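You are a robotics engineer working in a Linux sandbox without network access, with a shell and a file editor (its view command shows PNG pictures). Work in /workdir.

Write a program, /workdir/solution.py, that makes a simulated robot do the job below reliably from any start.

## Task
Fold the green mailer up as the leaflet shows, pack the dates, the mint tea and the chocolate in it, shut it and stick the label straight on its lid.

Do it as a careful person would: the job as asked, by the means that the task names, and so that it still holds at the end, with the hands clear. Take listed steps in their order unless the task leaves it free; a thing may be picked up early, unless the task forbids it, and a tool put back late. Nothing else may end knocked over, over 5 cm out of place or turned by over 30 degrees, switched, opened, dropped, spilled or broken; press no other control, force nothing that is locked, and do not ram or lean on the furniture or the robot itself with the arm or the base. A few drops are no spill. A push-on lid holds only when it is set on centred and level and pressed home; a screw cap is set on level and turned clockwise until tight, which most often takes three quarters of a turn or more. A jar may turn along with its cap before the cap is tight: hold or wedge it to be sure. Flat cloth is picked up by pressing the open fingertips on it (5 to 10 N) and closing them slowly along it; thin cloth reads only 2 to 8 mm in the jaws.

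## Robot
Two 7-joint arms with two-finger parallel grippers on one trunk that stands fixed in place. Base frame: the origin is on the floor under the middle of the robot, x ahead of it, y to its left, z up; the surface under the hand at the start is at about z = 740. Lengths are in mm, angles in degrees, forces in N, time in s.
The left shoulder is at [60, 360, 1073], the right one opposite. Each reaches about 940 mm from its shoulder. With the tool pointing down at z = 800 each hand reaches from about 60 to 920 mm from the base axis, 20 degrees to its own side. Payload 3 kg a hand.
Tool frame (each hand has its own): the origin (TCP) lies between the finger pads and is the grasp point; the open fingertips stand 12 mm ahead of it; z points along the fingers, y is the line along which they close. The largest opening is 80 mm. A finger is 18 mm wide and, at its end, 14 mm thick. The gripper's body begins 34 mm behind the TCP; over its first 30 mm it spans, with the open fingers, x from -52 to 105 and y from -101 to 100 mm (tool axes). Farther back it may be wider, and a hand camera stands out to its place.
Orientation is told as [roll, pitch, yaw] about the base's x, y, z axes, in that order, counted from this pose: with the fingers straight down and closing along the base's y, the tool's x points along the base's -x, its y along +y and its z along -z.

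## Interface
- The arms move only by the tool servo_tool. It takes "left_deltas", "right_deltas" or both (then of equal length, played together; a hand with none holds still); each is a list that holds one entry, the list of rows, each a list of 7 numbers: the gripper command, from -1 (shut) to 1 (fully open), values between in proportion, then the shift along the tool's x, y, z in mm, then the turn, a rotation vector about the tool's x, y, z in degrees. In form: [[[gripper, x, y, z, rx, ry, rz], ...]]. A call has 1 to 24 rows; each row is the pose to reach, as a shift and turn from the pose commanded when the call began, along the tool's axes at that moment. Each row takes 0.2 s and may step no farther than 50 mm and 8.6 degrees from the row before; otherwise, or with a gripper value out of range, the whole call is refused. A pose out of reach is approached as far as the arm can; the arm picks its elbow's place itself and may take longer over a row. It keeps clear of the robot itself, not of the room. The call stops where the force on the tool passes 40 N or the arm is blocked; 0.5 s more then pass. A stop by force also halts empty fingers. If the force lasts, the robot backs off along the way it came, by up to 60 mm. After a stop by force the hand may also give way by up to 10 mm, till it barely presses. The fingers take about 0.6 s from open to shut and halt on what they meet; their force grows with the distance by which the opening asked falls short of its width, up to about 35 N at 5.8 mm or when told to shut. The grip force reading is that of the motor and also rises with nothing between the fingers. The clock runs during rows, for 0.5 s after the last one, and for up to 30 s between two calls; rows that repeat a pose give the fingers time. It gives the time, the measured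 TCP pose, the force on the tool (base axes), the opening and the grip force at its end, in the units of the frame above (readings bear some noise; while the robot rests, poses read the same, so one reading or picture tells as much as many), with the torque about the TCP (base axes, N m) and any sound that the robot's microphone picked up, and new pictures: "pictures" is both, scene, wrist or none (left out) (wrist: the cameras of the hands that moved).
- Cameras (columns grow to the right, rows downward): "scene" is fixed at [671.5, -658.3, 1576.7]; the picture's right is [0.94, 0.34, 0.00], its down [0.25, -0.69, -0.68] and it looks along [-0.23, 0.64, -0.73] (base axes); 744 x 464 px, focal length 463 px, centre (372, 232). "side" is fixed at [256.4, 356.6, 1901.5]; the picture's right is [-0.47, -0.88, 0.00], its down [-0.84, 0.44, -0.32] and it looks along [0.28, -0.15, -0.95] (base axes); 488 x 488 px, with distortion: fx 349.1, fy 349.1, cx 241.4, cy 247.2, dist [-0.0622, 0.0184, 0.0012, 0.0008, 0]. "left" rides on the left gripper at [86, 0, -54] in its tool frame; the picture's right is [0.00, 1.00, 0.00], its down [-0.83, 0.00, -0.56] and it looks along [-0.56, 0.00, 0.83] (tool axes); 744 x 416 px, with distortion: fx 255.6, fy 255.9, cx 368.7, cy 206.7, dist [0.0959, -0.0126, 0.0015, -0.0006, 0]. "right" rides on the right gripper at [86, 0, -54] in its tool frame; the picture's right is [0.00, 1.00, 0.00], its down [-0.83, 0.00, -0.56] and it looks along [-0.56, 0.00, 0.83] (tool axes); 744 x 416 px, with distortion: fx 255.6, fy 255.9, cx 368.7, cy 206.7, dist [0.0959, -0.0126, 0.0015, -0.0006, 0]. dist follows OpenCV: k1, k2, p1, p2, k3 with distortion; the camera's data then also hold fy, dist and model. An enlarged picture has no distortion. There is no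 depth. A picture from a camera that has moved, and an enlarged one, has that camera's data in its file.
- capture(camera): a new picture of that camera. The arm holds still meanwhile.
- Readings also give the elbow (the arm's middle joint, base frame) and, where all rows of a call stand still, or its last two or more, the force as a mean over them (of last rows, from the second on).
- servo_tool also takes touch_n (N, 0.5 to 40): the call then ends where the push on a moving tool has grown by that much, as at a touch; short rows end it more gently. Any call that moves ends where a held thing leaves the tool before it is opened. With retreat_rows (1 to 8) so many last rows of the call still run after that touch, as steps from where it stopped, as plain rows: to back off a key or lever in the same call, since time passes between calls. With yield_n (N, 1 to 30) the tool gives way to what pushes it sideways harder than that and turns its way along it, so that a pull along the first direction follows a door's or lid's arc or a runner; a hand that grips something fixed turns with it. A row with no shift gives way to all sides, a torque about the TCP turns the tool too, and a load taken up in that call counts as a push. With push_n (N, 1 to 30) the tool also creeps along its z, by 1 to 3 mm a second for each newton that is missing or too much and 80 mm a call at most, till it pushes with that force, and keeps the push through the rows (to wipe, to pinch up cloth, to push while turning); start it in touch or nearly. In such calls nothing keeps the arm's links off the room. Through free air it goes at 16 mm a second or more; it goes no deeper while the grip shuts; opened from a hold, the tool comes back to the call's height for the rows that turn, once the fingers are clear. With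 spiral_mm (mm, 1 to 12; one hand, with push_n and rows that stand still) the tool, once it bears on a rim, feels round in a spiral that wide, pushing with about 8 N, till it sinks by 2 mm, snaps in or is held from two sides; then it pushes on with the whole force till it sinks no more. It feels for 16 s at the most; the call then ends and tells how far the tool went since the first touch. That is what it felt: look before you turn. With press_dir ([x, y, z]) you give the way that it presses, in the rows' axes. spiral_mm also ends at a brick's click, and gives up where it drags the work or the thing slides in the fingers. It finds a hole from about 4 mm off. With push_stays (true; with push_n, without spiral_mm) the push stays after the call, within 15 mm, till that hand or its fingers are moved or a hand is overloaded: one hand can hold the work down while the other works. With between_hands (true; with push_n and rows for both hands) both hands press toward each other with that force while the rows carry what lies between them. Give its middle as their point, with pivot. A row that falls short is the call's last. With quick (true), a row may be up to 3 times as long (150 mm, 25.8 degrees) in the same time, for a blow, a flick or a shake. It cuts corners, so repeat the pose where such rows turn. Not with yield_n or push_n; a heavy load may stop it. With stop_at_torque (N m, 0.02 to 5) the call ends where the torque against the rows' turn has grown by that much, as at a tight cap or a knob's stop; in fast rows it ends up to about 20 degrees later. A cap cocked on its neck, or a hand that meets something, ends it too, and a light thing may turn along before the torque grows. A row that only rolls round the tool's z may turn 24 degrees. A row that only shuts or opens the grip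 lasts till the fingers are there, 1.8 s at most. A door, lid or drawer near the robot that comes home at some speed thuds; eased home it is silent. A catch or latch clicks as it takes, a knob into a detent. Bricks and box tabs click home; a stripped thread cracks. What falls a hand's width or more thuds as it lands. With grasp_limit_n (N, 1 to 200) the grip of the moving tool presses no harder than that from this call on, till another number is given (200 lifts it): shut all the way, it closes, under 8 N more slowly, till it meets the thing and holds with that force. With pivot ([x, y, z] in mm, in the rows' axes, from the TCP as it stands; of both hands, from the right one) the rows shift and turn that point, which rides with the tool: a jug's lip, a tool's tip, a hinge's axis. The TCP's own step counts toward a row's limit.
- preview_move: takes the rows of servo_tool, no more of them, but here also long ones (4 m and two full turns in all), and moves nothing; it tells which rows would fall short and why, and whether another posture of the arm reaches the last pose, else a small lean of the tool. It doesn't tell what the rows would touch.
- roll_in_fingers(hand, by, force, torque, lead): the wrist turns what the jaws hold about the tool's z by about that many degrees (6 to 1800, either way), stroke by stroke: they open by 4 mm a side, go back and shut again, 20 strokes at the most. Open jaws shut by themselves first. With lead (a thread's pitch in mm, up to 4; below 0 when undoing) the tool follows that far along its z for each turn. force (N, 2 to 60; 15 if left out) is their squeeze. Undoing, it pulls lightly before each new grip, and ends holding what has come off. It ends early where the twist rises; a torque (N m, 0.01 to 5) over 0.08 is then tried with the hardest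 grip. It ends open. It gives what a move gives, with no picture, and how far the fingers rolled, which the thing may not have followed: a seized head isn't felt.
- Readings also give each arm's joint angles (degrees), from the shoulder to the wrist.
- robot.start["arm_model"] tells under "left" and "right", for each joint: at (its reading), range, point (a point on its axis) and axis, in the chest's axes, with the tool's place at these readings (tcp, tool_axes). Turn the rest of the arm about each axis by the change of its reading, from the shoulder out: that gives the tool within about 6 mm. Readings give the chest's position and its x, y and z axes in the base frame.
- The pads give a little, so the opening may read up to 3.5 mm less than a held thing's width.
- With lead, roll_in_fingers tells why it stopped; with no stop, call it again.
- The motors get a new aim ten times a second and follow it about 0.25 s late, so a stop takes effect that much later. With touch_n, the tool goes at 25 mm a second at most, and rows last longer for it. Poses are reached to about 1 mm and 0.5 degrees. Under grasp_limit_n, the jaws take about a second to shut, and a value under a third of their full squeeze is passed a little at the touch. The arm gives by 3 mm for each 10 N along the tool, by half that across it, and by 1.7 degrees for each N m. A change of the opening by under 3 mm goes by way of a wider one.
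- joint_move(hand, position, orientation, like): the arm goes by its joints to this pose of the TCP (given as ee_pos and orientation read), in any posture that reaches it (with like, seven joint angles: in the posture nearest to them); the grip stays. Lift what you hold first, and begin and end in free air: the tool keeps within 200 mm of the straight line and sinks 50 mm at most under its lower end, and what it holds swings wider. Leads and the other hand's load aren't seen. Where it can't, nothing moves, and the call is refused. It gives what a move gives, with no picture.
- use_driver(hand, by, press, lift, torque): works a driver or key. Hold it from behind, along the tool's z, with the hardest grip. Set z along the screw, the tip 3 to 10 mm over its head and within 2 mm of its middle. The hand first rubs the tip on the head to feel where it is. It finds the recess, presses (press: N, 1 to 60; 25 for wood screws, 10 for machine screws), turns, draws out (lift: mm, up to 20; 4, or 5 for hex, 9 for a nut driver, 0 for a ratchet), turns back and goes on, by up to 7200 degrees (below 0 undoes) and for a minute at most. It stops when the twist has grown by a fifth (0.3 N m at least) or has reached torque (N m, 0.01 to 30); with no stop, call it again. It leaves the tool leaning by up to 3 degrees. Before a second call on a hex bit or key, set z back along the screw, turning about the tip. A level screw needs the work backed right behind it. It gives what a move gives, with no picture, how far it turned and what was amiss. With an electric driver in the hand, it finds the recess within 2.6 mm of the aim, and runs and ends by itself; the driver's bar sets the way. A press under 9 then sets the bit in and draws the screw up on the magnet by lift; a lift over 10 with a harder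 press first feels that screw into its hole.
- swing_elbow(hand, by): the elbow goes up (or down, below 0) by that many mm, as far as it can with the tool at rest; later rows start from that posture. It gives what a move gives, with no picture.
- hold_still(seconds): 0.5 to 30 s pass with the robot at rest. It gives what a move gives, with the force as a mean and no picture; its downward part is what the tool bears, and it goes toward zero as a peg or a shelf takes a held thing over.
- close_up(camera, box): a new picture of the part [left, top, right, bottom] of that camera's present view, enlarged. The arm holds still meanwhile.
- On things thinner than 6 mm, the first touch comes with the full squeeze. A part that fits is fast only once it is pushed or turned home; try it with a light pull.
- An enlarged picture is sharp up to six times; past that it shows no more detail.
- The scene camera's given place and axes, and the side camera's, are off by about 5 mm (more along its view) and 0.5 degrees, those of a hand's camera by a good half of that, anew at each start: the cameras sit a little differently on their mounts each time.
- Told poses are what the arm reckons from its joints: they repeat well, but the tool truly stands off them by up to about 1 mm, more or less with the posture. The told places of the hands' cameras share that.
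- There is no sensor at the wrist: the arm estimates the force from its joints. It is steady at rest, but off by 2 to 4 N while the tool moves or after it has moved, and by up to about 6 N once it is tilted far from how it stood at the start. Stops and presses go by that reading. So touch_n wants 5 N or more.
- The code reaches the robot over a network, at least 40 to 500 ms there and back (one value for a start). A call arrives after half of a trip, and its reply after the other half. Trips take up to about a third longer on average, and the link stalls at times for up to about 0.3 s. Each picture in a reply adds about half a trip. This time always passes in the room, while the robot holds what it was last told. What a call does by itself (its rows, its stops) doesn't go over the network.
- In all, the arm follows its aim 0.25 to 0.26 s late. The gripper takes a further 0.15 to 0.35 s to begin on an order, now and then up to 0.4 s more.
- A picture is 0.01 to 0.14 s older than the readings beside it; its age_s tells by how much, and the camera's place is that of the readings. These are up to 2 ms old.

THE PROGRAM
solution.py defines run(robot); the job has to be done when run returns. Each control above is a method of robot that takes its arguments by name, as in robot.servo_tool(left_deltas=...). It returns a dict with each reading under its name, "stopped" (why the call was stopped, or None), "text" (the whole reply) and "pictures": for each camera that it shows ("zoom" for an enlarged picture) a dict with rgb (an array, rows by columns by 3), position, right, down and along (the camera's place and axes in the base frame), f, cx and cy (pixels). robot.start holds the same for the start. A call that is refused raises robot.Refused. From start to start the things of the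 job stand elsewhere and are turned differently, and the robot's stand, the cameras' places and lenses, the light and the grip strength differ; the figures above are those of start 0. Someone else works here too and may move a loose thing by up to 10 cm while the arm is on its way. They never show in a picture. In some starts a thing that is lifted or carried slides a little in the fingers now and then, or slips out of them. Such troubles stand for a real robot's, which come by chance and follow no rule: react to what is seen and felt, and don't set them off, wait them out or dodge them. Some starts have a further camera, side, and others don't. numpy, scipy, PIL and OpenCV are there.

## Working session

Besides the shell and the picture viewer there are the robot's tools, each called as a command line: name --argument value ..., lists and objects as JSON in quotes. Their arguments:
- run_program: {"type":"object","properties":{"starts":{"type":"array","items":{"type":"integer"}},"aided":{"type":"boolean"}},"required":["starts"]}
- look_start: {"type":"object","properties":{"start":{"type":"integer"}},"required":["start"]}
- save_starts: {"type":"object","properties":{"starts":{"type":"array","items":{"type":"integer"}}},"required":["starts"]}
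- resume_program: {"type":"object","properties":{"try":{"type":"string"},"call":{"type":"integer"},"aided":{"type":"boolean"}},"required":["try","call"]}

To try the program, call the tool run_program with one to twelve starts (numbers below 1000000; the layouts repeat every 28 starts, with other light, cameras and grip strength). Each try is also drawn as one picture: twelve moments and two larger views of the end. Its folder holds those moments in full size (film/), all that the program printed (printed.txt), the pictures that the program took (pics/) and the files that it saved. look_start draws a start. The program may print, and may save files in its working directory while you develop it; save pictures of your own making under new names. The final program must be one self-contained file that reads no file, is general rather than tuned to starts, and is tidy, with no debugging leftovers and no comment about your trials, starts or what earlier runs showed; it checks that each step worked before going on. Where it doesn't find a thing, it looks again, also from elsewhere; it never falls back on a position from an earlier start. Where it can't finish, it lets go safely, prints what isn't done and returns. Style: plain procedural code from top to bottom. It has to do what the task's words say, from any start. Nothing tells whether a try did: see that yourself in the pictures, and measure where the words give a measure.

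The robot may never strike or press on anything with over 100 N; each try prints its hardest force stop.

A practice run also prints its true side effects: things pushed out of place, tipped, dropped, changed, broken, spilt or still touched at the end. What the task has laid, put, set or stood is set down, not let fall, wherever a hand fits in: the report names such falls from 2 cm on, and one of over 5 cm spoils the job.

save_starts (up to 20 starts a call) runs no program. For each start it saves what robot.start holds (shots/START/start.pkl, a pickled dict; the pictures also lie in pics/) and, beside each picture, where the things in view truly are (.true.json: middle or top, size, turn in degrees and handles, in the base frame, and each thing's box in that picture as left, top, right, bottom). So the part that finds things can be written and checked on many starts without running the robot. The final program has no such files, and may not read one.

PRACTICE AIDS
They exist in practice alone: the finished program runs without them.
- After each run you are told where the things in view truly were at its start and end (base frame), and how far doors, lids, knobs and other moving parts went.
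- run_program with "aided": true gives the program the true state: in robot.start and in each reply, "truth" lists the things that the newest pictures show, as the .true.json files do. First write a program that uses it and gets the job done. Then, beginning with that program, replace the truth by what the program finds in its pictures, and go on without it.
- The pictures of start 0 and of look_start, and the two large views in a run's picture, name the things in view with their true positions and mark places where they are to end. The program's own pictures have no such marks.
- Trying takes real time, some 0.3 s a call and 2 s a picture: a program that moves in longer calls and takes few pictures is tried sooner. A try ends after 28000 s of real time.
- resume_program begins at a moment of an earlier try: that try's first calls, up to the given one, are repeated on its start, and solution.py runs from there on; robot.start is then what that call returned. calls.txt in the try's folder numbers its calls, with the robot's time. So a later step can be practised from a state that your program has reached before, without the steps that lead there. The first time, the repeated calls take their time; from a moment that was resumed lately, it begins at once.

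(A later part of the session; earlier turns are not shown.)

```bash
cd /workdir; cat src/10_base.py src/50_hold.py
```

```text
"""Fold the green mailer, pack the three goods, shut it and stick the label on its lid.

Lengths are in mm, angles in degrees, forces in N. The mailer's frame has its origin on the table
under the middle of the base panel, x toward the lid, y to the left and z up.
"""
from contextlib import suppress
from types import SimpleNamespace

import cv2
import numpy as np
from scipy import ndimage
from scipy.spatial.transform import Rotation

SIDE = {'left': 1, 'right': -1}
OTHER = {'left': 'right', 'right': 'left'}
SHOULDER = {'left': (60, 360), 'right': (60, -360)}
TABLE_Z = 740.0
DOWN = np.diag([-1.0, 1.0, -1.0, 1.0])  # the tool with its fingers straight down
TIP = (0, 0, 12)                        # the fingertips in the tool's frame
FIST = 2                                # the opening of fingers that push and hold nothing
BACK = 16                               # the backs of such fingers, from the tool's axis

HALF_CARD = 1.5   # half of the card's thickness
WALL_X = 51.3     # creases of the front and the back wall
WALL_Y = 103.0    # creases of the outer side walls
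HEIGHT = 73.0     # of the walls
LID_DEPTH = 99.3
TUCK_DEPTH = 66.4

rig = SimpleNamespace(robot=None, reply=None, aim={}, grip={}, holds={}, pushes={},
                      carried=None, latched=[], clicked=False)
room = SimpleNamespace(places={})  # where the things lie, and how far each spot is from them
known = {}  # all that was measured: the mailer's pose and folds, the cameras' seats


class Setback(Exception):
    """A step did not work."""


# ---------------------------------------------------------------- geometry

def unit(angle):
    return np.array([np.cos(np.radians(angle)), np.sin(np.radians(angle))])


def wrap(angle, middle=0.0, period=360.0):
    return (angle - middle + period / 2) % period - period / 2 + middle


def ramp(value, start, end):
    return np.clip((value - start) / (end - start), 0, 1)


def shift(x, y, z):
    pose = np.eye(4)
    pose[:3, 3] = x, y, z
    return pose


def turn(x=0.0, y=0.0, z=0.0):
    """The turn by a rotation vector."""
    pose = np.eye(4)
    pose[:3, :3] = cv2.Rodrigues(np.radians([x, y, z]))[0]
    return pose


def turn_of(pose):
    return Rotation.from_matrix(pose[:3, :3]).as_rotvec(degrees=True)


def yaw_of(pose):
    return np.degrees(np.arctan2(pose[1, 0], pose[0, 0]))


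def apart(a, b):
    """How far two poses differ: by their places, or by how far their turn moves the hand's body."""
    return max(np.linalg.norm(a[:3, 3] - b[:3, 3]), 1.7 * np.linalg.norm(turn_of(a.T @ b)))


def out_of(pose, points):
    return np.asarray(points) @ pose[:3, :3].T + pose[:3, 3]


def into(pose, points):
    return (np.asarray(points) - pose[:3, 3]) @ pose[:3, :3]


def unit_rows(vectors):
    return vectors / np.maximum(np.linalg.norm(vectors, axis=-1, keepdims=True), 1e-9)


def mailer(values=known):
    return shift(values['x'], values['y'], values['z']) @ turn(z=values['yaw'])


# ---------------------------------------------------------------- motion

def at(x, y, z, yaw=0, lx=0, ly=0, grip=None, point=TIP, frame=None):
    """A waypoint with a point of the tool at (x, y, z); the hand leans by lx, ly toward +x, +y."""
    frame = mailer() if frame is None else frame
    posture = turn(y=lx) @ turn(x=-ly) @ turn(z=yaw) @ DOWN
    return frame @ shift(x, y, z) @ posture @ shift(*-np.array(point, float)), grip


def by(hand, x=0, y=0, z=0, grip=None):
    """A waypoint shifted from the hand's present aim along the mailer's axes."""
    return shift(*mailer()[:3, :3] @ [x, y, z]) @ rig.aim[hand], grip


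def measured(hand):
    pose = shift(*rig.reply[hand + '_ee_pos'])
    pose[:3, :3] = Rotation.from_euler('xyz', rig.reply[hand + '_orientation'], degrees=True).as_matrix()
    return pose @ DOWN


def tip(hand):
    return into(mailer(), out_of(measured(hand), TIP))


def opening(hand):
    return rig.reply[hand + '_grip_width']


def coordinates(hand, pose):
    """Place, lean and yaw of a pose, with the yaw on the side to which the wrist can turn."""
    up = -pose[:3, 2]
    lean = unit_rows(np.cross([0, 0, 1], up)) * np.degrees(np.arccos(np.clip(up[2], -1, 1)))
    yaw = wrap(yaw_of(turn(*-lean) @ pose @ DOWN), SIDE[hand] * (0.9 * np.linalg.norm(lean) - 50))
    return np.r_[pose[:3, 3], lean[:2], yaw]


def pose_from(c):
    return shift(*c[:3]) @ turn(c[3], c[4]) @ turn(z=c[5]) @ DOWN


def rows_through(ways, step, swing):
    """Each hand's rows through its waypoints, in time with the other; fast legs ease out."""
    rows = {hand: [(rig.aim[hand], rig.grip[hand])] for hand in ways}
    for leg in range(max(map(len, ways.values()))):
        legs, length, angle = {}, 0, 0
        for hand, way in ways.items():
            pose, grip = way[min(leg, len(way) - 1)]
            a, b = coordinates(hand, rows[hand][-1][0]), coordinates(hand, pose)
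            legs[hand] = a, b, rows[hand][-1][1] if grip is None else grip
            probes = [pose_from(c) for c in np.linspace(a, b, 5)]
            angle = max(angle, *[4 * np.linalg.norm(turn_of(p.T @ q)) for p, q in zip(probes, probes[1:])])
            length = max(length, np.linalg.norm(b[:3] - a[:3]))
        count = max(1, int(np.ceil(max(length / step, angle / swing) - 1e-3)))
        shares = [i / count for i in range(1, count)]
        if length / count > 14:
            shares += [1 - 0.4 / count, 1 - 0.12 / count]
        for hand, (a, b, grip) in legs.items():
            rows[hand] += [(pose_from(a + share * (b - a)), grip) for share in shares + [1]]
    return {hand: rows[hand][1:] for hand in ways}


def delta(hand, pose, grip):
    change = np.linalg.inv(rig.aim[hand]) @ pose
    return np.r_[np.clip(grip / 40 - 1, -1, 1), change[:3, 3], turn_of(change)].tolist()


def move(ways, step=40, swing=8, wait=0, retreat=True, **options):
    """Move hands through their waypoints by at most `step` and `swing` a row, then rest `wait` rows."""
    rows = {hand: way + way[-1:] * wait for hand, way in rows_through(ways, step, swing).items()}
    done, total = 0, max(map(len, rows.values()))
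    rig.pushes = {hand: force for hand, force in rig.pushes.items() if hand not in ways}
    while done < total:
        deltas = {hand + '_deltas': [[delta(hand, *row) for row in rows[hand][done:done + 24]]] for hand in ways}
        reply = rig.reply = rig.robot.servo_tool(**deltas, **options)
        trouble = reply['stopped']
        rig.clicked |= 'click' in str(reply.get('heard'))
        for hand in ways:
            rig.aim[hand], rig.grip[hand] = rows[hand][done:done + 24][-1]
            short = apart(rig.aim[hand], measured(hand)) if f'{hand} hand out of reach' in reply['text'] else 0
            if trouble or 'push_n' in options or short > 3:
                rig.aim[hand] = measured(hand)
            if short > 10:
                trouble = 'a pose is out of reach'
        if not trouble:
            done += 24
        elif trouble.startswith('stopped in row ') and got_over(trouble, ways):
            done += max(1, int(trouble.split()[3].strip(':')) - 1)
        else:
            rig.aim = {hand: measured(hand) for hand in SIDE}
            if retreat and any(f'({hand} hand)' in trouble for hand in ways):
                move({hand: [row_before(hand, rows[hand][:done + 24])] for hand in ways}, step=10, retreat=False)
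            raise Setback(trouble)


def got_over(trouble, moving):
    """Two stops do no harm: card that slides off a pushing hand, and a single jolt in the holding hand."""
    for hand, force in rig.pushes.items():
        if hand not in moving and f'({hand} hand)' in trouble and 'force' in trouble:
            rig.aim[hand] = measured(hand)
            keep_pushing(hand, force)
            del rig.pushes[hand]
            return True
    return 'held thing left' in trouble and not rig.carried and not any(hand in rig.holds for hand in moving)


def row_before(hand, rows):
    """A waypoint a little way back along the rows on which a hand got stuck."""
    distances = [apart(pose, measured(hand)) for pose, _ in rows]
    passed = [index for index in range(np.argmin(distances)) if distances[index] > 25]
    return rows[max(passed, default=0)][0], None


def go(hand, *way, **options):
    move({hand: way}, **options)


def settle(hand, *way, **options):
    """Move to a place in free air and there take the aim from the readings, as a press offsets it."""
    go(hand, *way, wait=2, **options)
    if apart(rig.aim[hand], measured(hand)) > 1:
        rig.aim[hand] = measured(hand)


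def feel(hand, waypoint, step=2):
    """Move toward a waypoint until the hand touches something."""
    with suppress(Setback):
        go(hand, waypoint, step=step, touch_n=7, retreat=False)


def bear_down(hand, force):
    """Aim below the surface until the give of the arm makes up the force."""
    goal = rig.reply[hand + '_contact_force'][2] + force
    for _ in range(5):
        missing = goal - rig.reply[hand + '_contact_force'][2]
        if abs(missing) > 2.5:
            go(hand, by(hand, z=-0.3 * missing), step=2, wait=1)


def keep_pushing(hand, force):
    """Push straight down until the hand moves again, also through stops of the other hand."""
    bear_down(hand, 0.7 * force)
    go(hand, by(hand), wait=4, push_n=force, push_stays=True, press_dir=(-rig.aim[hand][2, :3]).tolist())
    rig.pushes[hand] = force


def unwind(hand, position, orientation):
    """Go to a pose with the arm in its plain posture, if there is a way."""
    with suppress(rig.robot.Refused):
        rig.reply = rig.robot.joint_move(hand=hand, position=list(position), orientation=list(orientation),
                                         like=[-SIDE[hand] * 10, 0, 0, 140, 0, 45, 0])
        rig.aim[hand] = measured(hand)


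def raise_elbow(hand):
    """Undo the drift of an arm's posture, which would lead its wrist into the stops later on."""
    if abs(rig.reply[hand + '_joint angles'][2]) > 30:
        with suppress(rig.robot.Refused):
            rig.reply = rig.robot.swing_elbow(hand=hand, by=200)
    _, pitch, twist, *_ = rig.reply[hand + '_joint angles']
    if abs(twist) > 30 and abs(pitch) < 20:
        unwind(hand, rig.reply[hand + '_ee_pos'], rig.reply[hand + '_orientation'])


def dwell(seconds):
    rig.reply = rig.robot.hold_still(seconds=seconds)


# ---------------------------------------------------------------- holding the mailer

def side_of(hand):
    """The side of the mailer that lies toward this hand."""
    return SIDE[hand] if abs(wrap(known['yaw'])) < 90 else -SIDE[hand]


def park(hand, *way, y=200):
    """Bring a hand to its own side of the mailer, from where its camera sees all of it."""
    s = SIDE[hand]
    frame = shift(max(known['x'], 440), known['y'], known['z']) @ turn(z=np.clip(wrap(known['yaw'], 0, 180), -20, 20))
    settle(hand, *way, at(-20, s * y, 170, 0, 0, s * 15, 80, frame=frame))
    raise_elbow(hand)


def let_go(hand):
    """Put back what the hand carries, draw its fingers out along their length and park it."""
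    if hand == 'left' and rig.carried:
        width, above, down = rig.carried
        if abs(opening(hand) - width) < 8:
            go(hand, by(hand, z=max(0, CARRY_HEIGHT - tip(hand)[2])), above, step=13)
            feel(hand, down, step=5)
        rig.carried = None
    hold = rig.holds.pop(hand, None)
    if hold in (None, 'front wall'):
        go(hand, by(hand, grip=min(80, opening(hand) + (60 if hold else 12))), wait=2, grasp_limit_n=SOFT_GRIP)
    way = []
    if tip(hand)[2] < 160 or abs(tip(hand)[1]) < 150:
        clear = shift(0, 0, 25) @ rig.aim[hand] @ shift(0, 0, -10)
        way = [(clear, None), (clear @ shift(0, 0, -75), None)]
    go(hand, by(hand), *way, step=20, grasp_limit_n=200)
    park(hand)


def approach(hand, way, **options):
    """Go along a way that is given relative to the mailer, and again if that has been moved meanwhile."""
    for _ in range(3):
        before = mailer()
        settle(hand, *way(), **options)
        look()
        if apart(before, mailer()) < 8:
            return
    raise Setback('the mailer does not stay put')


def press_on(hand, hold, x, y, z, force, **posture):
    """Hold the mailer down with two spread fingertips."""
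    approach(hand, lambda: [at(x, y, z + 90, **posture), at(x, y, z + 45, **posture)])
    go(hand, at(x, y, z + 8, **posture), at(x, y, z + 4, **posture), step=8)
    rig.holds[hand] = hold
    bear_down(hand, force)
    known['base'] = 0.0


def pinch_front_wall(hand, flip=0):
    """Take the front wall between the fingers: firmly if it is upright, lightly if it slants."""
    def fork(above, angle, grip=56):
        x, z = (61 if upright else 56) * unit(angle)
        return at(-WALL_X - x - upright * above / 4, s * 60, z - 8.5 + above, flip - s * 90,
                  lx=lean, grip=grip, frame=panel_poses(known)[0])

    s, upright = side_of(hand), known['front'] > 75
    lean = min(-3, 85 - known['back']) if upright else 0  # keeps the hand's body off the lid
    approach(hand, lambda: [fork(90, known['front']), fork(45, known['front'])])
    go(hand, fork(30, known['front']), fork(0, known['front']), step=12)
    rig.holds[hand] = 'front wall'
    go(hand, fork(0, 90 + lean if upright else known['front'], 0), wait=8, step=2, grasp_limit_n=200 if upright else 12)
    if not 1 < opening(hand) < (8 if upright else 35):
        raise Setback('the front wall is not between the fingers')


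def slide(hand, path):
    """Lead the mailer over the table by its front wall, as far along the path as the wrist can turn."""
    def length(flip):
        wrist = wrap(known['yaw'] + flip - side_of(hand) * 90, -SIDE[hand] * 80) - wrap(known['yaw'])
        return np.argmin([abs(wrist + yaw + SIDE[hand] * 80) < 120 for _, _, yaw in path] + [False])

    flip = max((0, 180), key=length)
    path = path[:length(flip)]
    settle(OTHER[hand], at(450, -SIDE[hand] * 400, 260, 0, 0, -SIDE[hand] * 20, frame=shift(0, 0, known['z'])))
    pinch_front_wall(hand, flip)
    if known['front'] <= 75:
        look({'front': (known['front'] - 3, known['front'] + 9 + 2 * known['base']), 'base': (0, known['base'])})
    grasp = np.linalg.inv(mailer()) @ rig.aim[hand]
    try:
        go(hand, *[(shift(x, y, known['z'] + 4) @ turn(z=yaw) @ grasp, None) for x, y, yaw in path], step=13, swing=5.5)
        go(hand, by(hand, z=-4), step=2, wait=1)
    finally:
        pose = measured(hand) @ np.linalg.inv(grasp)
        known.update(x=pose[0, 3], y=pose[1, 3], yaw=yaw_of(pose))


def lay_out(stage):
    """Slide the flat mailer to where there is room for a stage, with its lid away from the robot."""
    for slack in (2.5, 4, 6, 9, 15):
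        path = plan_slide(stage, slack)
        if not path:
            return
        rest = known['front']
        slide('right', path)
        let_go('right')
        park('left')
        look({'front': (rest - 6, rest + 9)})
    raise Setback('the mailer did not stay where it was slid')


def hold_front_wall(hand, stage):
    """Bring the mailer to the place for a stage and hold it down by its front wall."""
    if rig.holds.get(hand) == 'front wall':
        return
    path = plan_slide(stage)
    if path:
        slide(hand, path)
    else:
        pinch_front_wall(hand)
    keep_pushing(hand, 18)
    park(OTHER[hand])
    look()


def hold_side_wall():
    """The right hand holds the box down by the top of its right wall, clear of the lid's way."""
    if 'right' in rig.holds:
        if np.linalg.norm(tip('right')[:2] - (0, -101)) < 10:
            return
        let_go('right')
    if plan_slide('lid'):
        hold_front_wall('left', 'lid')
        let_go('left')
    press_on('right', 'side wall', 0, -105, HEIGHT + 3, 0, yaw=-90, ly=-70, grip=58, point=(-8.8, 0, 9.5))
    keep_pushing('right', 25)
    look()
```

```bash
cd /workdir; cat src/60_fold.py src/90_run.py; ls runs/077_start455264 runs/077_start455264/film
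```

```text
# ---------------------------------------------------------------- folding
# A crease springs back by a third or more, so each is bent well past its angle and held for a while.

WALL_GRIP = 25  # a harder squeeze snaps a side wall shut with a jolt


def require(name, low, high=180):
    if not low <= known[name] <= high:
        raise Setback(f'the {name} stands at {known[name]:.0f} degrees')


def behind_wall(end, s, angle, radius, y, lx=0, skew=0, z=0.7):
    """A shut finger's flat back on the outside of the front (end -1) or back (end 1) wall."""
    cos, sin = unit(angle)
    return at(end * (WALL_X + radius * cos + HALF_CARD * sin), s * y, z + radius * sin, -s * (90 - skew),
              lx=lx, grip=FIST, point=(0, -s * end * BACK, 12))


def lift_by_edge(hand, end, length, y, skew, squeeze, top):
    """Lift a flat panel by pressing a finger against its cut edge and leading that up an arc."""
    def edge(angle, radius, z=0.7):
        return behind_wall(end, side_of(hand), angle, radius, y, -2 * end, skew, z)

    settle(hand, edge(0, length + 6, 110), edge(0, length + 6, 8))
    go(hand, edge(0, length + 5, -0.8), edge(0, length - squeeze, -0.8), step=2)
    go(hand, *[edge(angle, length - squeeze) for angle in (3, 6, *range(10, top + 1, 10))], step=8)
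    dwell(2)
    go(hand, edge(0.8 * top, length - squeeze / 2), edge(0.6 * top, length), edge(0.4 * top, length + 3),
       edge(0.4 * top, length + 15), step=10)
    park(hand, by(hand, z=90))


def raise_front_wall(attempt):
    def cost(choice):
        hand, y = choice
        s = side_of(hand)
        zones = [(-245, -120, s * (y - 22), s * (y + 22)), (-160, -120, s * y, s * (y + 105))]
        return (crowding(mailer()[:3, 3], known['yaw'], zones, [(hand, -145, s * y), (OTHER[hand], 110, -s * 35)])
                + y / 40 + SIDE[hand] * wrap(known['yaw'], 0, 180) / 50)

    if known['front'] < 33:
        hand, y = min([(hand, y) for hand in SIDE for y in (40, 65, 88)], key=cost)
        park(hand)
        s = side_of(hand)
        if s == SIDE[hand]:
            posture = {'lx': 38, 'point': (-7.5, 0, 11)}
        else:
            posture = {'yaw': 180 - s * 30, 'lx': 17.3, 'ly': -s * 10, 'point': (6.5, 0, 12)}
        press_on(OTHER[hand], 'base', 11, s * (y - 75), 3, 22, grip=80, **posture)
        look()
        lift_by_edge(hand, -1, HEIGHT, y, 0, (8, 10, 7, 12)[attempt % 4], 80)
        let_go(OTHER[hand])
        look({'front': (0, 70)})
    require('front', 33)


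def raise_back_wall(attempt):
    if known['back'] < 9:
        lay_out('wing')
        press_on('left', 'base', -20, 20, 3, 23, lx=14, grip=80)
        look()
        lift_by_edge('right', 1, 154, 126, 19, (5.3, 5.3, 6.5, 4.5)[attempt % 4], 50)
        look({'back': (0, 36), 'lid': (-9, 21)})
        let_go('left')
        look({'base': (0, 30)})
    require('back', 9)


def hold_left_flap():
    if 'left' not in rig.holds:
        lay_out('walls')
        press_on('left', 'flap', 0, 210, 3, 25, yaw=-90, ly=8, grip=72)


def fold_back_wall(attempt):
    """Lead the tuck flap's end over, slide down the lid and bend the back wall far forward."""
    def end(angle, out, z):
        x, up = (HEIGHT + LID_DEPTH + TUCK_DEPTH - 1) * unit(angle)
        return at(WALL_X + x + out, -50, up + z, 90, grip=FIST, point=(0, BACK, 12))

    def wall(angle, radius, lx):
        return behind_wall(1, -1, angle, radius, np.interp(radius, (80, 215), (-10, 50)), lx)

    hold_left_flap()
    look()
    start, top = known['back'] + 0.7 * known['lid'] + 0.3 * known['tuck'], 152 + 2 * attempt
    over = [(90, 220, 0), (100, 220, 8), (110, 220, 16), (120, 220, 24), (130, 215, 30), (130, 80, 30), (130, 64, 28)]
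    go('right', at(100, -200, 290, 90, grip=FIST), end(start, 12, 50), end(start, 12, -14))
    go('right', *[end(angle, -4 if angle < 60 else 0, -15) for angle in np.arange(start, 85, 10)],
       *[wall(*place) for place in over], step=13)
    go('right', *[wall(angle, 64, 22) for angle in (132, 136, 140)], step=3)
    go('right', *[wall(angle, 64, 22) for angle in (145, 150, 154, top)], step=1)
    dwell(8)
    back = [(148, 64, 22), (135, 64, 28), (130, 80, 30), (125, 150, 34), (120, 215, 28), *over[2::-1]]
    go('right', *[wall(*place) for place in back], end(80, 0, -15), end(76, 5, -15), step=13.5)
    park('right', by('right', z=55), at(60, -200, 280, 60))
    known.update(back=87.0, lid=1.0)
    look({'back': (60, 96), 'lid': (-2, 19), 'left back ear': (-45, 0), 'right back ear': (-45, 0)})
    require('back', 79)


def straighten_lid(attempt):
    """A lid that has kinked forward would be in the side flaps' way: pinch its wing and bend it back."""
    def pinch(grip, y=126, up=130, recline=0):
        return beside_lid(-1, 0, y, up, grip, lean=52, recline=recline)

    if known['lid'] > 5:
        hold_left_flap()
        go('right', pinch(50, 200, 190), pinch(50), step=20)
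        go('right', *[pinch(0)] * 5, *[pinch(0, recline=angle) for angle in np.linspace(0, 30 + 5 * attempt, 8)], wait=10)
        go('right', *[pinch(0, recline=angle) for angle in (24, 18, 12)], *[pinch(50, recline=12)] * 5)
        park('right', pinch(50, 200, 190, 12))
        known['lid'] = 0.0
        look({'back': (60, 96), 'lid': (-15, 18)})
    require('lid', -20, 5)


def fold_front_wall(attempt):
    def wall(angle, radius=60, out=0, z=0):
        cos, sin = unit(angle)
        return at(-(WALL_X + radius * cos + HALF_CARD * sin + out), -36, radius * sin + HALF_CARD * (1 - cos) + z,
                  lx=-12, grip=FIST, point=(-8.8, 0, 9.5))

    hold_left_flap()
    start = known['front']
    go('right', wall(start, HEIGHT, 16, 70), wall(start, HEIGHT, 10, -10))
    go('right', *[wall(angle, HEIGHT, -3, -12) for angle in np.arange(start, 75, 10)],
       *[wall(angle) for angle in (80, 90, 100, 110, 120, 130, 138)], step=6)
    go('right', wall(143), wall(148 + 4 * attempt), step=1)
    dwell(6)
    go('right', *[wall(angle) for angle in range(140, 60, -10)], step=13.5)
    park('right', by('right', x=-10, y=-25, z=60))
    known.update(front=88.0)
    look({'front': (60, 102), 'left front ear': (-36, 0), 'right front ear': (-36, 0)})
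    require('front', 83)


def fold_ears(attempt, hand):
    """Break each ear's crease between the fingers, then push both ears in together."""
    def fork(x, y, grip, z=11.3):
        return at(x, s * y, z, s * 90, ly=s * 52, grip=grip)

    s, ears = SIDE[hand], [f'{hand} front ear', f'{hand} back ear']
    hold_front_wall(OTHER[hand], hand)
    go(hand, at(-20, s * 230, 130, s * 20, ly=s * 25, grip=80), fork(-28, 185, 80, 60), fork(-28, 165, 80, 20))
    for end, ear in zip((-1, 1), ears):
        if known[ear] < 40:
            go(hand, fork(end * 42, 158, 80), fork(end * 42, 136, 80), fork(end * 28, 139, 80), step=8)
            closing = (141, 70), (141, 60), (140, 50), (139, 42), (138, 34), (136, 26), (134, 18), (131, 10)
            go(hand, *[fork(end * 28, y, grip) for y, grip in closing],
               fork(end * 24, 126, 10), fork(end * 20, 123, 10), wait=5)
            go(hand, *[fork(end * 20, 123, 36)] * 3, fork(end * 22, 158, 36), fork(end * 10, 158, 80), step=10)
            known[ear] = 27.0
    go(hand, fork(0, 185, 80, 50), step=13, wait=2)
    look()
    go(hand, fork(0, 158, 80), fork(0, 132, 80), step=10)
    go(hand, *[fork(0, y, grip) for y, grip in ((130, 70), (128, 60), (125, 50), (121, 40), (116, 30), (83, 30))], step=4)
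    go(hand, *[fork(0, 83, grip) for grip in (34, 38, 42, 46 + attempt)])
    dwell(5)
    go(hand, *[fork(0, 83, 30)] * 3, fork(0, 160, 30), fork(0, 190, 80, 70), step=15, wait=2)
    known.update(dict.fromkeys(ears, 88.0))
    look(dict.fromkeys(ears, (-30, 105)))
    for ear in ears:
        require(ear, 75)


def raise_side_wall(hand):
    """The holding hand lifts the mailer so that the other gets under the side flap and bends it up."""
    def under(angle, radius, z=0):
        cos, sin = unit(angle)
        return at(-30 if angle else -40, s * (WALL_Y + radius * cos + HALF_CARD * sin), z + radius * sin, s * 90,
                  ly=s * 52, grip=FIST, point=(6.5, 0, 12))

    s, holder, outer = SIDE[hand], OTHER[hand], f'{hand} outer'
    held, grasp = measured(holder), mailer() @ shift(*tip(holder))
    height = 30 if rig.latched else 39  # it sags until a side wall stiffens it
    lifted = shift(0, 0, height) @ grasp @ turn(s * 4, 5) @ np.linalg.inv(grasp) @ held, None
    settle(holder, lifted, step=8, swing=2)
    go(holder, lifted)
    go(hand, under(0, 178, 100), under(0, 168, 40), step=20)
    go(hand, under(0, 162, 36), under(0, 138, 36), step=8)
    move({holder: [(shift(0, 0, 2) @ held, None)], hand: [under(20, 140)]}, step=5, swing=2)
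    keep_pushing(holder, 18)
    go(hand, *[under(angle, 140 - angle / 10) for angle in (30, 40, 50, 60, 70, 78)], step=10)
    dwell(2)
    go(hand, *[under(angle, 135) for angle in (60, 50, 40, 30)], under(30, 175), step=13)
    park(hand, by(hand, z=70), y=280)
    known[outer] = 30.0
    look({outer: (0, 54), f'{hand} inner': (0, 45), 'back': (69, 93)})
    require(outer, 18)


def square_back_wall(hand, top):
    """Nudge the lid forward by its wing; the ear of a leaning back wall would be in the inner wall's way."""
    def behind_wing(angle, y=134, above=0):
        x, z = (WALL_X + HALF_CARD, above) + 118 * unit(angle)
        return at(x, s * y, z, s * 90, ly=s * 52, grip=FIST, point=(0, s * BACK, 12))

    s, start = SIDE[hand], known['back'] - 7
    go(hand, behind_wing(start, 190, 60), behind_wing(start), step=20)
    go(hand, behind_wing(top), step=4, wait=3)
    go(hand, behind_wing(85), behind_wing(85, 190, 60), step=13)
    park(hand, y=280)
    look({'back': (69, 93)})
    require('back', 84)


def astride(hand, z, grip, y=100, lean=0, angle=90):
    """The fingers on both sides of a side wall that stands at an angle."""
    s = SIDE[hand]
    wall = mailer() @ shift(0, s * WALL_Y, 0) @ turn(x=s * (angle - 90))
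    return at(np.interp(angle, (74, 90), (-20, -12)), s * (y - WALL_Y), z, ly=s * lean, grip=grip, frame=wall)


def curl_side_flap(hand):
    """Stand a straight side flap up with the back of a finger, and bend its upper half over the ears."""
    def push(y, z, ly=-2):
        return at(-18, s * y, z, ly=s * ly, grip=80, point=(0, -s * 55, 12))

    def end(angle, out, z):
        return push(*(WALL_Y + out, z) + np.linalg.norm(chord) * unit(angle))

    def rolled(curl):
        crest = (WALL_Y, HALF_CARD) + HEIGHT * unit(91) + 7 * unit(91 + curl / 2)
        return push(*crest + 50 * unit(91 + curl) + HALF_CARD * unit(1 + curl), ly=0)

    s = SIDE[hand]
    slopes = np.cumsum([known[f'{hand} {name}'] for name in ('outer', 'rim', 'inner')])
    chord = unit(slopes) @ (HEIGHT, 7, 69)
    start = np.degrees(np.arctan2(chord[1], chord[0]))
    go(hand, end(start, 12, 40), end(start, 12, -18))
    go(hand, *[end(angle, -3 if angle < 60 else 0, -19) for angle in np.arange(start, 85, 10)], rolled(0), step=8)
    go(hand, *[rolled(curl) for curl in range(15, 106, 15)], step=5)
    go(hand, *[astride(hand, z, grip) for z, grip in ((55, 78), (45, 66), (38, 50), (36, 35), (36, 20), (37, 0))],
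       step=3, wait=5, grasp_limit_n=WALL_GRIP)


def stand_curled_flap(hand):
    """Stand up a flap that has sprung open, and keep the outer finger on it while the inner one closes."""
    start = min(known[f'{hand} outer'], 90)
    go(hand, *[astride(hand, z, 56, 86, angle=start) for z in (150, 90)], step=20)
    go(hand, astride(hand, 62, 56, 86, angle=start),
       *[astride(hand, 62, 56, 76, angle=angle) for angle in np.linspace(start, 90, 6)], astride(hand, 42, 56, 76), step=4)
    for grip in range(48, 15, -8):
        go(hand, by(hand, grip=grip), astride(hand, 36, grip, 104 - grip / 2), step=2)
    go(hand, by(hand, grip=0), astride(hand, 37, 0), step=2, wait=3, grasp_limit_n=WALL_GRIP)


def latch_side_wall(hand):
    """Press the squeezed wall down until its tab clicks; rocking the hand outward lifts the tab over the base."""
    for lean, y, force in ((8, 102, 22), (12, 104, 28), (8, 107, 28), (15, 104, 30), (5, 109, 30)):
        if opening(hand) > 9.5:
            go(hand, astride(hand, 39, 0, y, lean), swing=3, wait=2)
        go(hand, astride(hand, 39, 0, y), swing=3, wait=1)
        if opening(hand) < 6 or opening(hand) > 30:
            break
        if opening(hand) < 11:
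            go(hand, astride(hand, 32, 0, y), step=2, grasp_limit_n=200)
            go(hand, by(hand), wait=10, push_n=force, grasp_limit_n=7)
            go(hand, by(hand, grip=16), wait=3, grasp_limit_n=WALL_GRIP)
            if rig.clicked:
                return
            settle(hand, by(hand, z=11), step=4)
            go(hand, astride(hand, 37, 0), wait=4)
    raise Setback('the tab did not click into its slot')


def roll_side_wall(attempt, hand):
    """Stand the side wall up, roll its inner wall in over the ears and press the tab into its slot."""
    s, folds = SIDE[hand], [f'{hand} {name}' for name in ('outer', 'rim', 'inner', 'front ear', 'back ear')]
    outer, rim, inner = folds[:3]
    hold_front_wall(OTHER[hand], hand)
    if known[outer] < 18:
        raise_side_wall(hand)
    if known['back'] < 85:
        square_back_wall(hand, 96 + attempt // 2)
    if known[rim] + known[inner] > 70:
        stand_curled_flap(hand)
    else:
        curl_side_flap(hand)
    if opening(hand) > 6:
        known.update({outer: 48.0, rim: 52.0, inner: 58.0})  # as it springs back if it is let go now
    latch_side_wall(hand)
    settle(hand, by(hand, grip=40), astride(hand, 95, 40), step=13, grasp_limit_n=200)
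    park(hand, by(hand, z=35))
    view, beside = picture(hand), out_of(mailer(), grid(range(-25, 26, 5), s * np.arange(116, 137, 4)))
    rig.clicked = False
    if sample(view, 'green', project(view, beside)).mean() > 0.3:
        raise Setback('the tab did not stay in its slot')
    known.update(dict.fromkeys(folds, 90.0))
    rig.latched += folds
    look()


# ---------------------------------------------------------------- the job

def free_hands(attempt):
    for hand in sorted(SIDE, key=lambda hand: hand in rig.holds):
        let_go(hand)
    look()


STEPS = [
    ('finding the things', 3, survey),
    ('raising the front wall', 8, raise_front_wall),
    ('raising the back wall', 8, raise_back_wall),
    ('folding the back wall', 4, fold_back_wall),
    ('straightening the lid', 4, straighten_lid),
    ('folding the front wall', 4, fold_front_wall),
    ('changing hands', 4, free_hands),
    ('folding the left ears', 4, fold_ears, 'left'),
    ('rolling the left wall in', 6, roll_side_wall, 'left'),
    ('changing hands', 4, free_hands),
    ('folding the right ears', 4, fold_ears, 'right'),
    ('rolling the right wall in', 6, roll_side_wall, 'right'),
    ('folding the right wing', 4, fold_wing, 'right'),
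    ('changing hands', 4, free_hands),
    ('folding the tuck flap', 4, fold_tuck),
    ('folding the left wing', 4, fold_wing, 'left'),
    ('opening the lid wide', 4, open_lid),
    *[(f'packing the {name}', 6, pack, name) for name in GOODS],
    ('changing hands', 4, free_hands),
    ('shutting the lid', 4, shut_lid),
    ('sticking the label on', 4, stick_label),
    ('pressing the label down', 4, press_label)]


def clear_away():
    """Let go with the working hand, then with the holding one; a hand that is hemmed in gets further turns."""
    busy = sorted(SIDE, key=lambda hand: hand in rig.holds)
    for hand in busy * 3:
        try:
            if hand in busy:
                let_go(hand)
                busy.remove(hand)
        except (Setback, rig.robot.Refused):
            rig.carried = None
            if tip(hand)[2] > 120:
                unwind(hand, (480, SIDE[hand] * 360, TABLE_Z + 300), (0, 0, 0))


def perform(what, tries, step, *arguments):
    """Do one step; after a setback let go, look afresh and try again. Tells whether it worked."""
    for attempt in range(tries):
        try:
            if attempt and step is not survey:
                look(thorough=True)
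            step(attempt, *arguments)
            return True
        except (Setback, rig.robot.Refused) as setback:
            print(f'Setback in {what}: {setback}')
            clear_away()
    return False


def run(robot):
    rig.robot, rig.reply = robot, robot.start
    for hand in SIDE:
        rig.aim[hand], rig.grip[hand] = measured(hand), opening(hand)
    for index, step in enumerate(STEPS):
        if not perform(*step):
            print('Not done:', '; '.join(step[0] for step in STEPS[index:]))
            return
    print('The mailer is folded, packed, shut and labelled.')
runs/077_start455264:
calls.txt
film
film.png
log.txt
pics
printed.txt
solution.py
state0.pkl
state1.pkl
state10.pkl
state11.pkl
state12.pkl
state13.pkl
state14.pkl
state15.pkl
state2.pkl
state3.pkl
state4.pkl
state5.pkl
state6.pkl
state7.pkl
state8.pkl
state9.pkl
trace.jsonl
views.pkl

runs/077_start455264/film:
00_0s.png
01_30s.png
02_71s.png
03_100s.png
04_131s.png
05_196s.png
06_251s.png
07_358s.png
08_445s.png
09_551s.png
10_761s.png
11_828s.png
```

```bash
cd /workdir; cat src/30_find.py; sed -n '/#12/,$p' runs/077_start455264/log.txt | cut -c1-260 | head -120
```

```text
# ---------------------------------------------------------------- finding things

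GOODS = {'dates': (120, 45), 'mint tea': (110, 46), 'chocolate': (120, 42)}
GOODS_HEIGHT = 16
BOARD_HEIGHT = 9
LABEL_SIZE = 70
FEEDER_HEIGHT = 75
LABEL_SHIFT = [f'label {name}' for name in ('x', 'y', 'z', 'roll', 'pitch', 'yaw')]
LABEL_PINCH = 24.4  # the label's frame lies this far from its middle, level with the fingertips


def label_poses(values):
    offset = [values[name] for name in LABEL_SHIFT]
    return np.array([values['label'] @ shift(*offset[:3]) @ turn(*offset[3:])])


LABEL = make_sheet({'label': rectangle(LABEL_PINCH - 35, LABEL_PINCH + 35, -35, 35)}, 0, 3)
LABEL.poses, LABEL.colour = label_poses, 'white'


def grid(xs, ys, z=0.0):
    return np.stack(np.broadcast_arrays(np.reshape(xs, (-1, 1)), np.reshape(ys, (1, -1)), float(z)), axis=-1)


def search(views, values, span, swing):
    """The mailer's pose at which the pictures are green inside of its outline and not around it."""
    poses = panel_poses(values)
    probes = np.concatenate([placed(poses, BOX.owner, BOX.points + out * BOX.normals)
                             for out in (-25, -10, 10, 25)])[::13]
    signs = [np.where(crossings(BOX, poses, camera(view)[:3, 3], probes)[0].min(axis=0) < 0, 1, -1) for view in views]
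    steps = np.arange(-span, span + 1, 15)
    shifts = grid(steps, steps).reshape(-1, 1, 3)
    trials = []
    for yaw in np.arange(-swing, swing + 1, 6):
        points = out_of(mailer(values) @ turn(z=yaw), into(mailer(values), probes)) + shifts
        merit = 0
        for view, sign in zip(views, signs):
            pixels = project(view, points)
            merit += ((sample(view, 'green', pixels) - 0.3) * in_picture(view, pixels)) @ sign
        trials.append((merit.max(), *shifts[merit.argmax(), 0, :2], yaw))
    _, x, y, yaw = max(trials)
    return {**values, 'x': values['x'] + x, 'y': values['y'] + y, 'yaw': wrap(values['yaw'] + yaw)}


def scan(views, values, name, low, high):
    """The angle of one fold that explains the most borders."""
    trials = []
    for angle in np.arange(low, high + 1, 3.0):
        hits, counts = agreement(BOX, views, {**values, name: angle}, 5)
        trials.append((hits.sum() - 0.3 * counts.sum() - 0.04 * abs(angle - values[name]), angle))
    return max(trials)[1]


def measure(views, values, doubts):
    """Fit the mailer; `doubts` gives the range of each fold that may have changed."""
    spread = {**{name: 2 for name in FOLDS if name not in rig.latched}, 'x': 20, 'y': 20, 'yaw': 8,
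              **dict.fromkeys(SEAT['left'][:3] + SEAT['right'][:3], 0.7)}
    for reaches in ((24, 16, 10, 6), (12, 8, 5, 3)):
        for name, (low, high) in doubts.items():
            values = {**values, name: scan(views, values, name, low, high)}
            spread[name] = np.clip(high - low, 0.01, 10)
        values = fit(BOX, views, values, spread, reaches)
    hits, counts = agreement(BOX, views, values, 3)
    return SimpleNamespace(values={name: values[name] for name in (*PANELS, 'x', 'y', 'yaw')},
                           merit=2 * hits.sum() - counts.sum(), quality=hits.sum() / max(counts.sum(), 60),
                           misfits=[name for name, hit, count in zip(PANELS, hits, counts) if hit < 0.6 * count - 2])


def look(doubts=None, thorough=False):
    """Measure the mailer anew with both cameras; a thorough look also searches for folds that do not fit."""
    views, doubts = [picture(hand) for hand in SIDE], doubts or {}
    best = measure(views, known, doubts)
    if best.quality < 0.75:
        other = measure(views, search(views, known, 120, 30), doubts)
        best = other if other.merit > best.merit + 12 else best
    if thorough and best.misfits:
        suspects = {*best.misfits, *[PANELS[name][0] for name in best.misfits]} - set(rig.latched)
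        other = measure(views, known | best.values, {name: FOLDS[name] for name in FOLDS if name in suspects})
        best = other if other.merit > best.merit + 12 else best
    if best.quality < 0.5:
        raise Setback('the mailer does not look as it should')
    known.update(best.values)


def find_patch(views, colour, size, heights, centre, span):
    """The rectangle of a size that shows a colour best at all heights: its merit and its frame."""
    cell = span / 100
    steps = np.arange(-100, 101) * cell
    votes, chances = 0, 1e-3
    for view in views:
        layers = [grid(centre[0] + steps, centre[1] + steps, known['z'] + height) for height in heights]
        seen = in_sight(view, layers[-1]) / np.linalg.norm(layers[-1] - view.pose[:3, 3], axis=-1) ** 4 * 1e12
        votes += seen * np.min([sample(view, colour, project(view, points)) for points in layers], axis=0)
        chances += seen
    mask = cv2.morphologyEx(votes / chances, cv2.MORPH_CLOSE, disc(5 / cell))
    near = steps[abs(steps) < size[0] * 0.7 + 12]
    trials = []
    for yaw in range(0, 180, 2):
        outside = (abs(into(turn(z=yaw), grid(near, near))[..., :2]) - np.divide(size, 2)).max(axis=-1)
        inside = np.clip(0.5 - outside / cell, 0, 1)
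        around = (outside < 12) - inside
        merit = cv2.filter2D(mask, -1, inside / inside.sum() - around / around.sum(), borderType=cv2.BORDER_REPLICATE)
        trials.append((merit.max(), *steps[list(np.unravel_index(merit.argmax(), merit.shape))], yaw))
    merit, x, y, yaw = max(trials)
    return merit, shift(centre[0] + x, centre[1] + y, known['z'] + heights[0]) @ turn(z=yaw)


def find_good(views, name, centre, span, floor=BOARD_HEIGHT):
    """The frame under the middle of a good, with x along it, or None."""
    merit, frame = find_patch(views, name, GOODS[name], (floor, floor + GOODS_HEIGHT), centre, span)
    return frame if merit > 0.4 else None


def find_label(views, centre, span):
    """The frame of the label at the feeder's height, with x away from the robot, or None."""
    merit, frame = find_patch(views, 'white', (LABEL_SIZE, LABEL_SIZE), [FEEDER_HEIGHT], centre, span)
    if merit < 0.4:
        return None
    return shift(*frame[:3, 3]) @ turn(z=wrap(yaw_of(frame), 0, 90)) @ shift(-LABEL_PINCH, 0, 0)


def fit_label(views, frame, spread):
    """The label's offset from the frame where it should be, and its own frame."""
    values = {**known, 'label': frame, **dict.fromkeys(LABEL_SHIFT, 0.0)}
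    values = fit(LABEL, views, values, dict(zip(LABEL_SHIFT, spread)), (24, 16, 10, 6, 4, 3))
    hits, counts = agreement(LABEL, views, values, 3)
    if hits[0] < 0.5 * max(counts[0], 40):
        raise Setback('the label is not where it should be')
    return [values[name] for name in LABEL_SHIFT], label_poses(values)[0]


def disc(radius):
    return cv2.getStructuringElement(cv2.MORPH_ELLIPSE, (2 * round(radius) + 1,) * 2)


def look_down(frame, x, y, z, yaw, lx, ly):
    """Pictures from both hands, held at mirrored poses."""
    move({hand: [at(x, s * y, z, -s * yaw, lx, s * ly, 80, frame=frame)] for hand, s in SIDE.items()}, wait=3)
    return [picture(hand) for hand in SIDE]


def survey(attempt):
    """Find all things, and on the flat mailer measure how the hands' cameras truly sit."""
    known.update(dict.fromkeys([*PANELS, *SEAT['left'], *SEAT['right']], 0.0), x=520.0, y=0.0, z=TABLE_Z, yaw=0.0)
    high = look_down(mailer(), -60 + 50 * attempt, 330 - 60 * attempt, 340, 0, 20, 0)
    high += look_down(mailer(), 20, 170, 320, 0, 5, 0)
    known.update(fit(BOX, high, search(high, known, 240, 180), {'x': 30, 'y': 30, 'yaw': 10}))
    over = shift(np.clip(known['x'], 470, 560), known['y'] / 2, TABLE_Z)
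    near = look_down(over, 0, 130, 230, 90, 0, 0) + look_down(over, -40, 150, 190, 0, -5, 15)
    spread = {'x': 30, 'y': 30, 'z': 0.5, 'yaw': 10}
    for hand in SIDE:
        spread.update(zip(SEAT[hand], (3, 3, 4, 0.4, 0.4, 0.4)))
    known.update(fit(BOX, high + near, known, spread, (16, 10, 6, 4, 3, 2)))
    for view in high + near:
        hits, counts = agreement(BOX, [view], known)
        if hits.sum() < 0.6 * counts.sum():
            raise Setback('the flat mailer was not found')
    room.places = {name: find_good(high, name, (550, 200), 500) for name in GOODS}
    room.places['label'] = find_label(high, (550, -300), 400)
    for name, frame in room.places.items():
        if frame is None:
            raise Setback(f'the {name} was not found')
    map_room(high + near)

#12 [241] t=522 folding the right wing
  [250] v69 q.99(198) (534,90,-5) RW=93
#13 [250] t=551 changing hands
  [258] v71 q.97(390) (534,89,-5)
#14 [258] t=563 folding the tuck flap
  [262] v73 q.98(264) (533,90,-5)
  [273] v75 q.99(197) (531,-31,5)
  [279] v77 q.97(308) (528,-32,5)
  [288] v79 q.95(250) (528,-25,5)
  [299] v81 q.90(231 L) (570,-20,6) L=10 T=63 LW=-4
#15 [299] t=642 folding the left wing
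  [305] v83 q.86(252 L LW RW) (582,-73,5)
  [308] v85 q.87(228 L RW) (588,-127,5)
  [311] v87 q.76(161 L T RW) (593,-181,8)
Setback in folding the left wing: the mailer does not stay put
  [319] v89 q.85(287 T)>.91(333) (591,-183,8)
  [323] v91 q.91(294 RO) (610,-190,3)
  [326] v93 q.90(293) (612,-190,3)
  [336] v95 q.99(199) (530,22,5)
  [342] v97 q.96(319) (530,22,4)
  [351] v99 q.94(227) (530,28,4)
  ![354] ['fold_wing:1207'] stopped in row 6 (left hand): FORCE at 49 N
Setback in folding the left wing: stopped in row 6 (left hand): FORCE at 49 N
  [362] v101 q.86(261 LW)>.92(303) (504,18,18)
  [366] v103 q.23(-177 B F L T)>.76(187 T LW) (485,-58,9)
  [369] v105 q.76(166 T LW RW) (502,-97,19)
  [372] v107 q.41(-60 B F LW LO)>.77(200 T LW) (535,-129,26)
Setback in folding the left wing: the mailer does not stay put
  [380] v109 q.63(94 L T RW)>.70(161 L T LW RW)>.82(271 T) (535,-130,26)
  [384] v111 q.59(55 B LW LO)>.49(-4 B F LW LO) (583,-157,34)
  [387] v113 q.65(108 T LW LO RW)>.62(90 T LW LO RW) (628,-187,20)
  [390] v115 q.78(163 L RW RO) (673,-172,-4)
Setback in folding the left wing: the mailer does not stay put
Not done: folding the left wing; opening the lid w
END t= 827.5
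```

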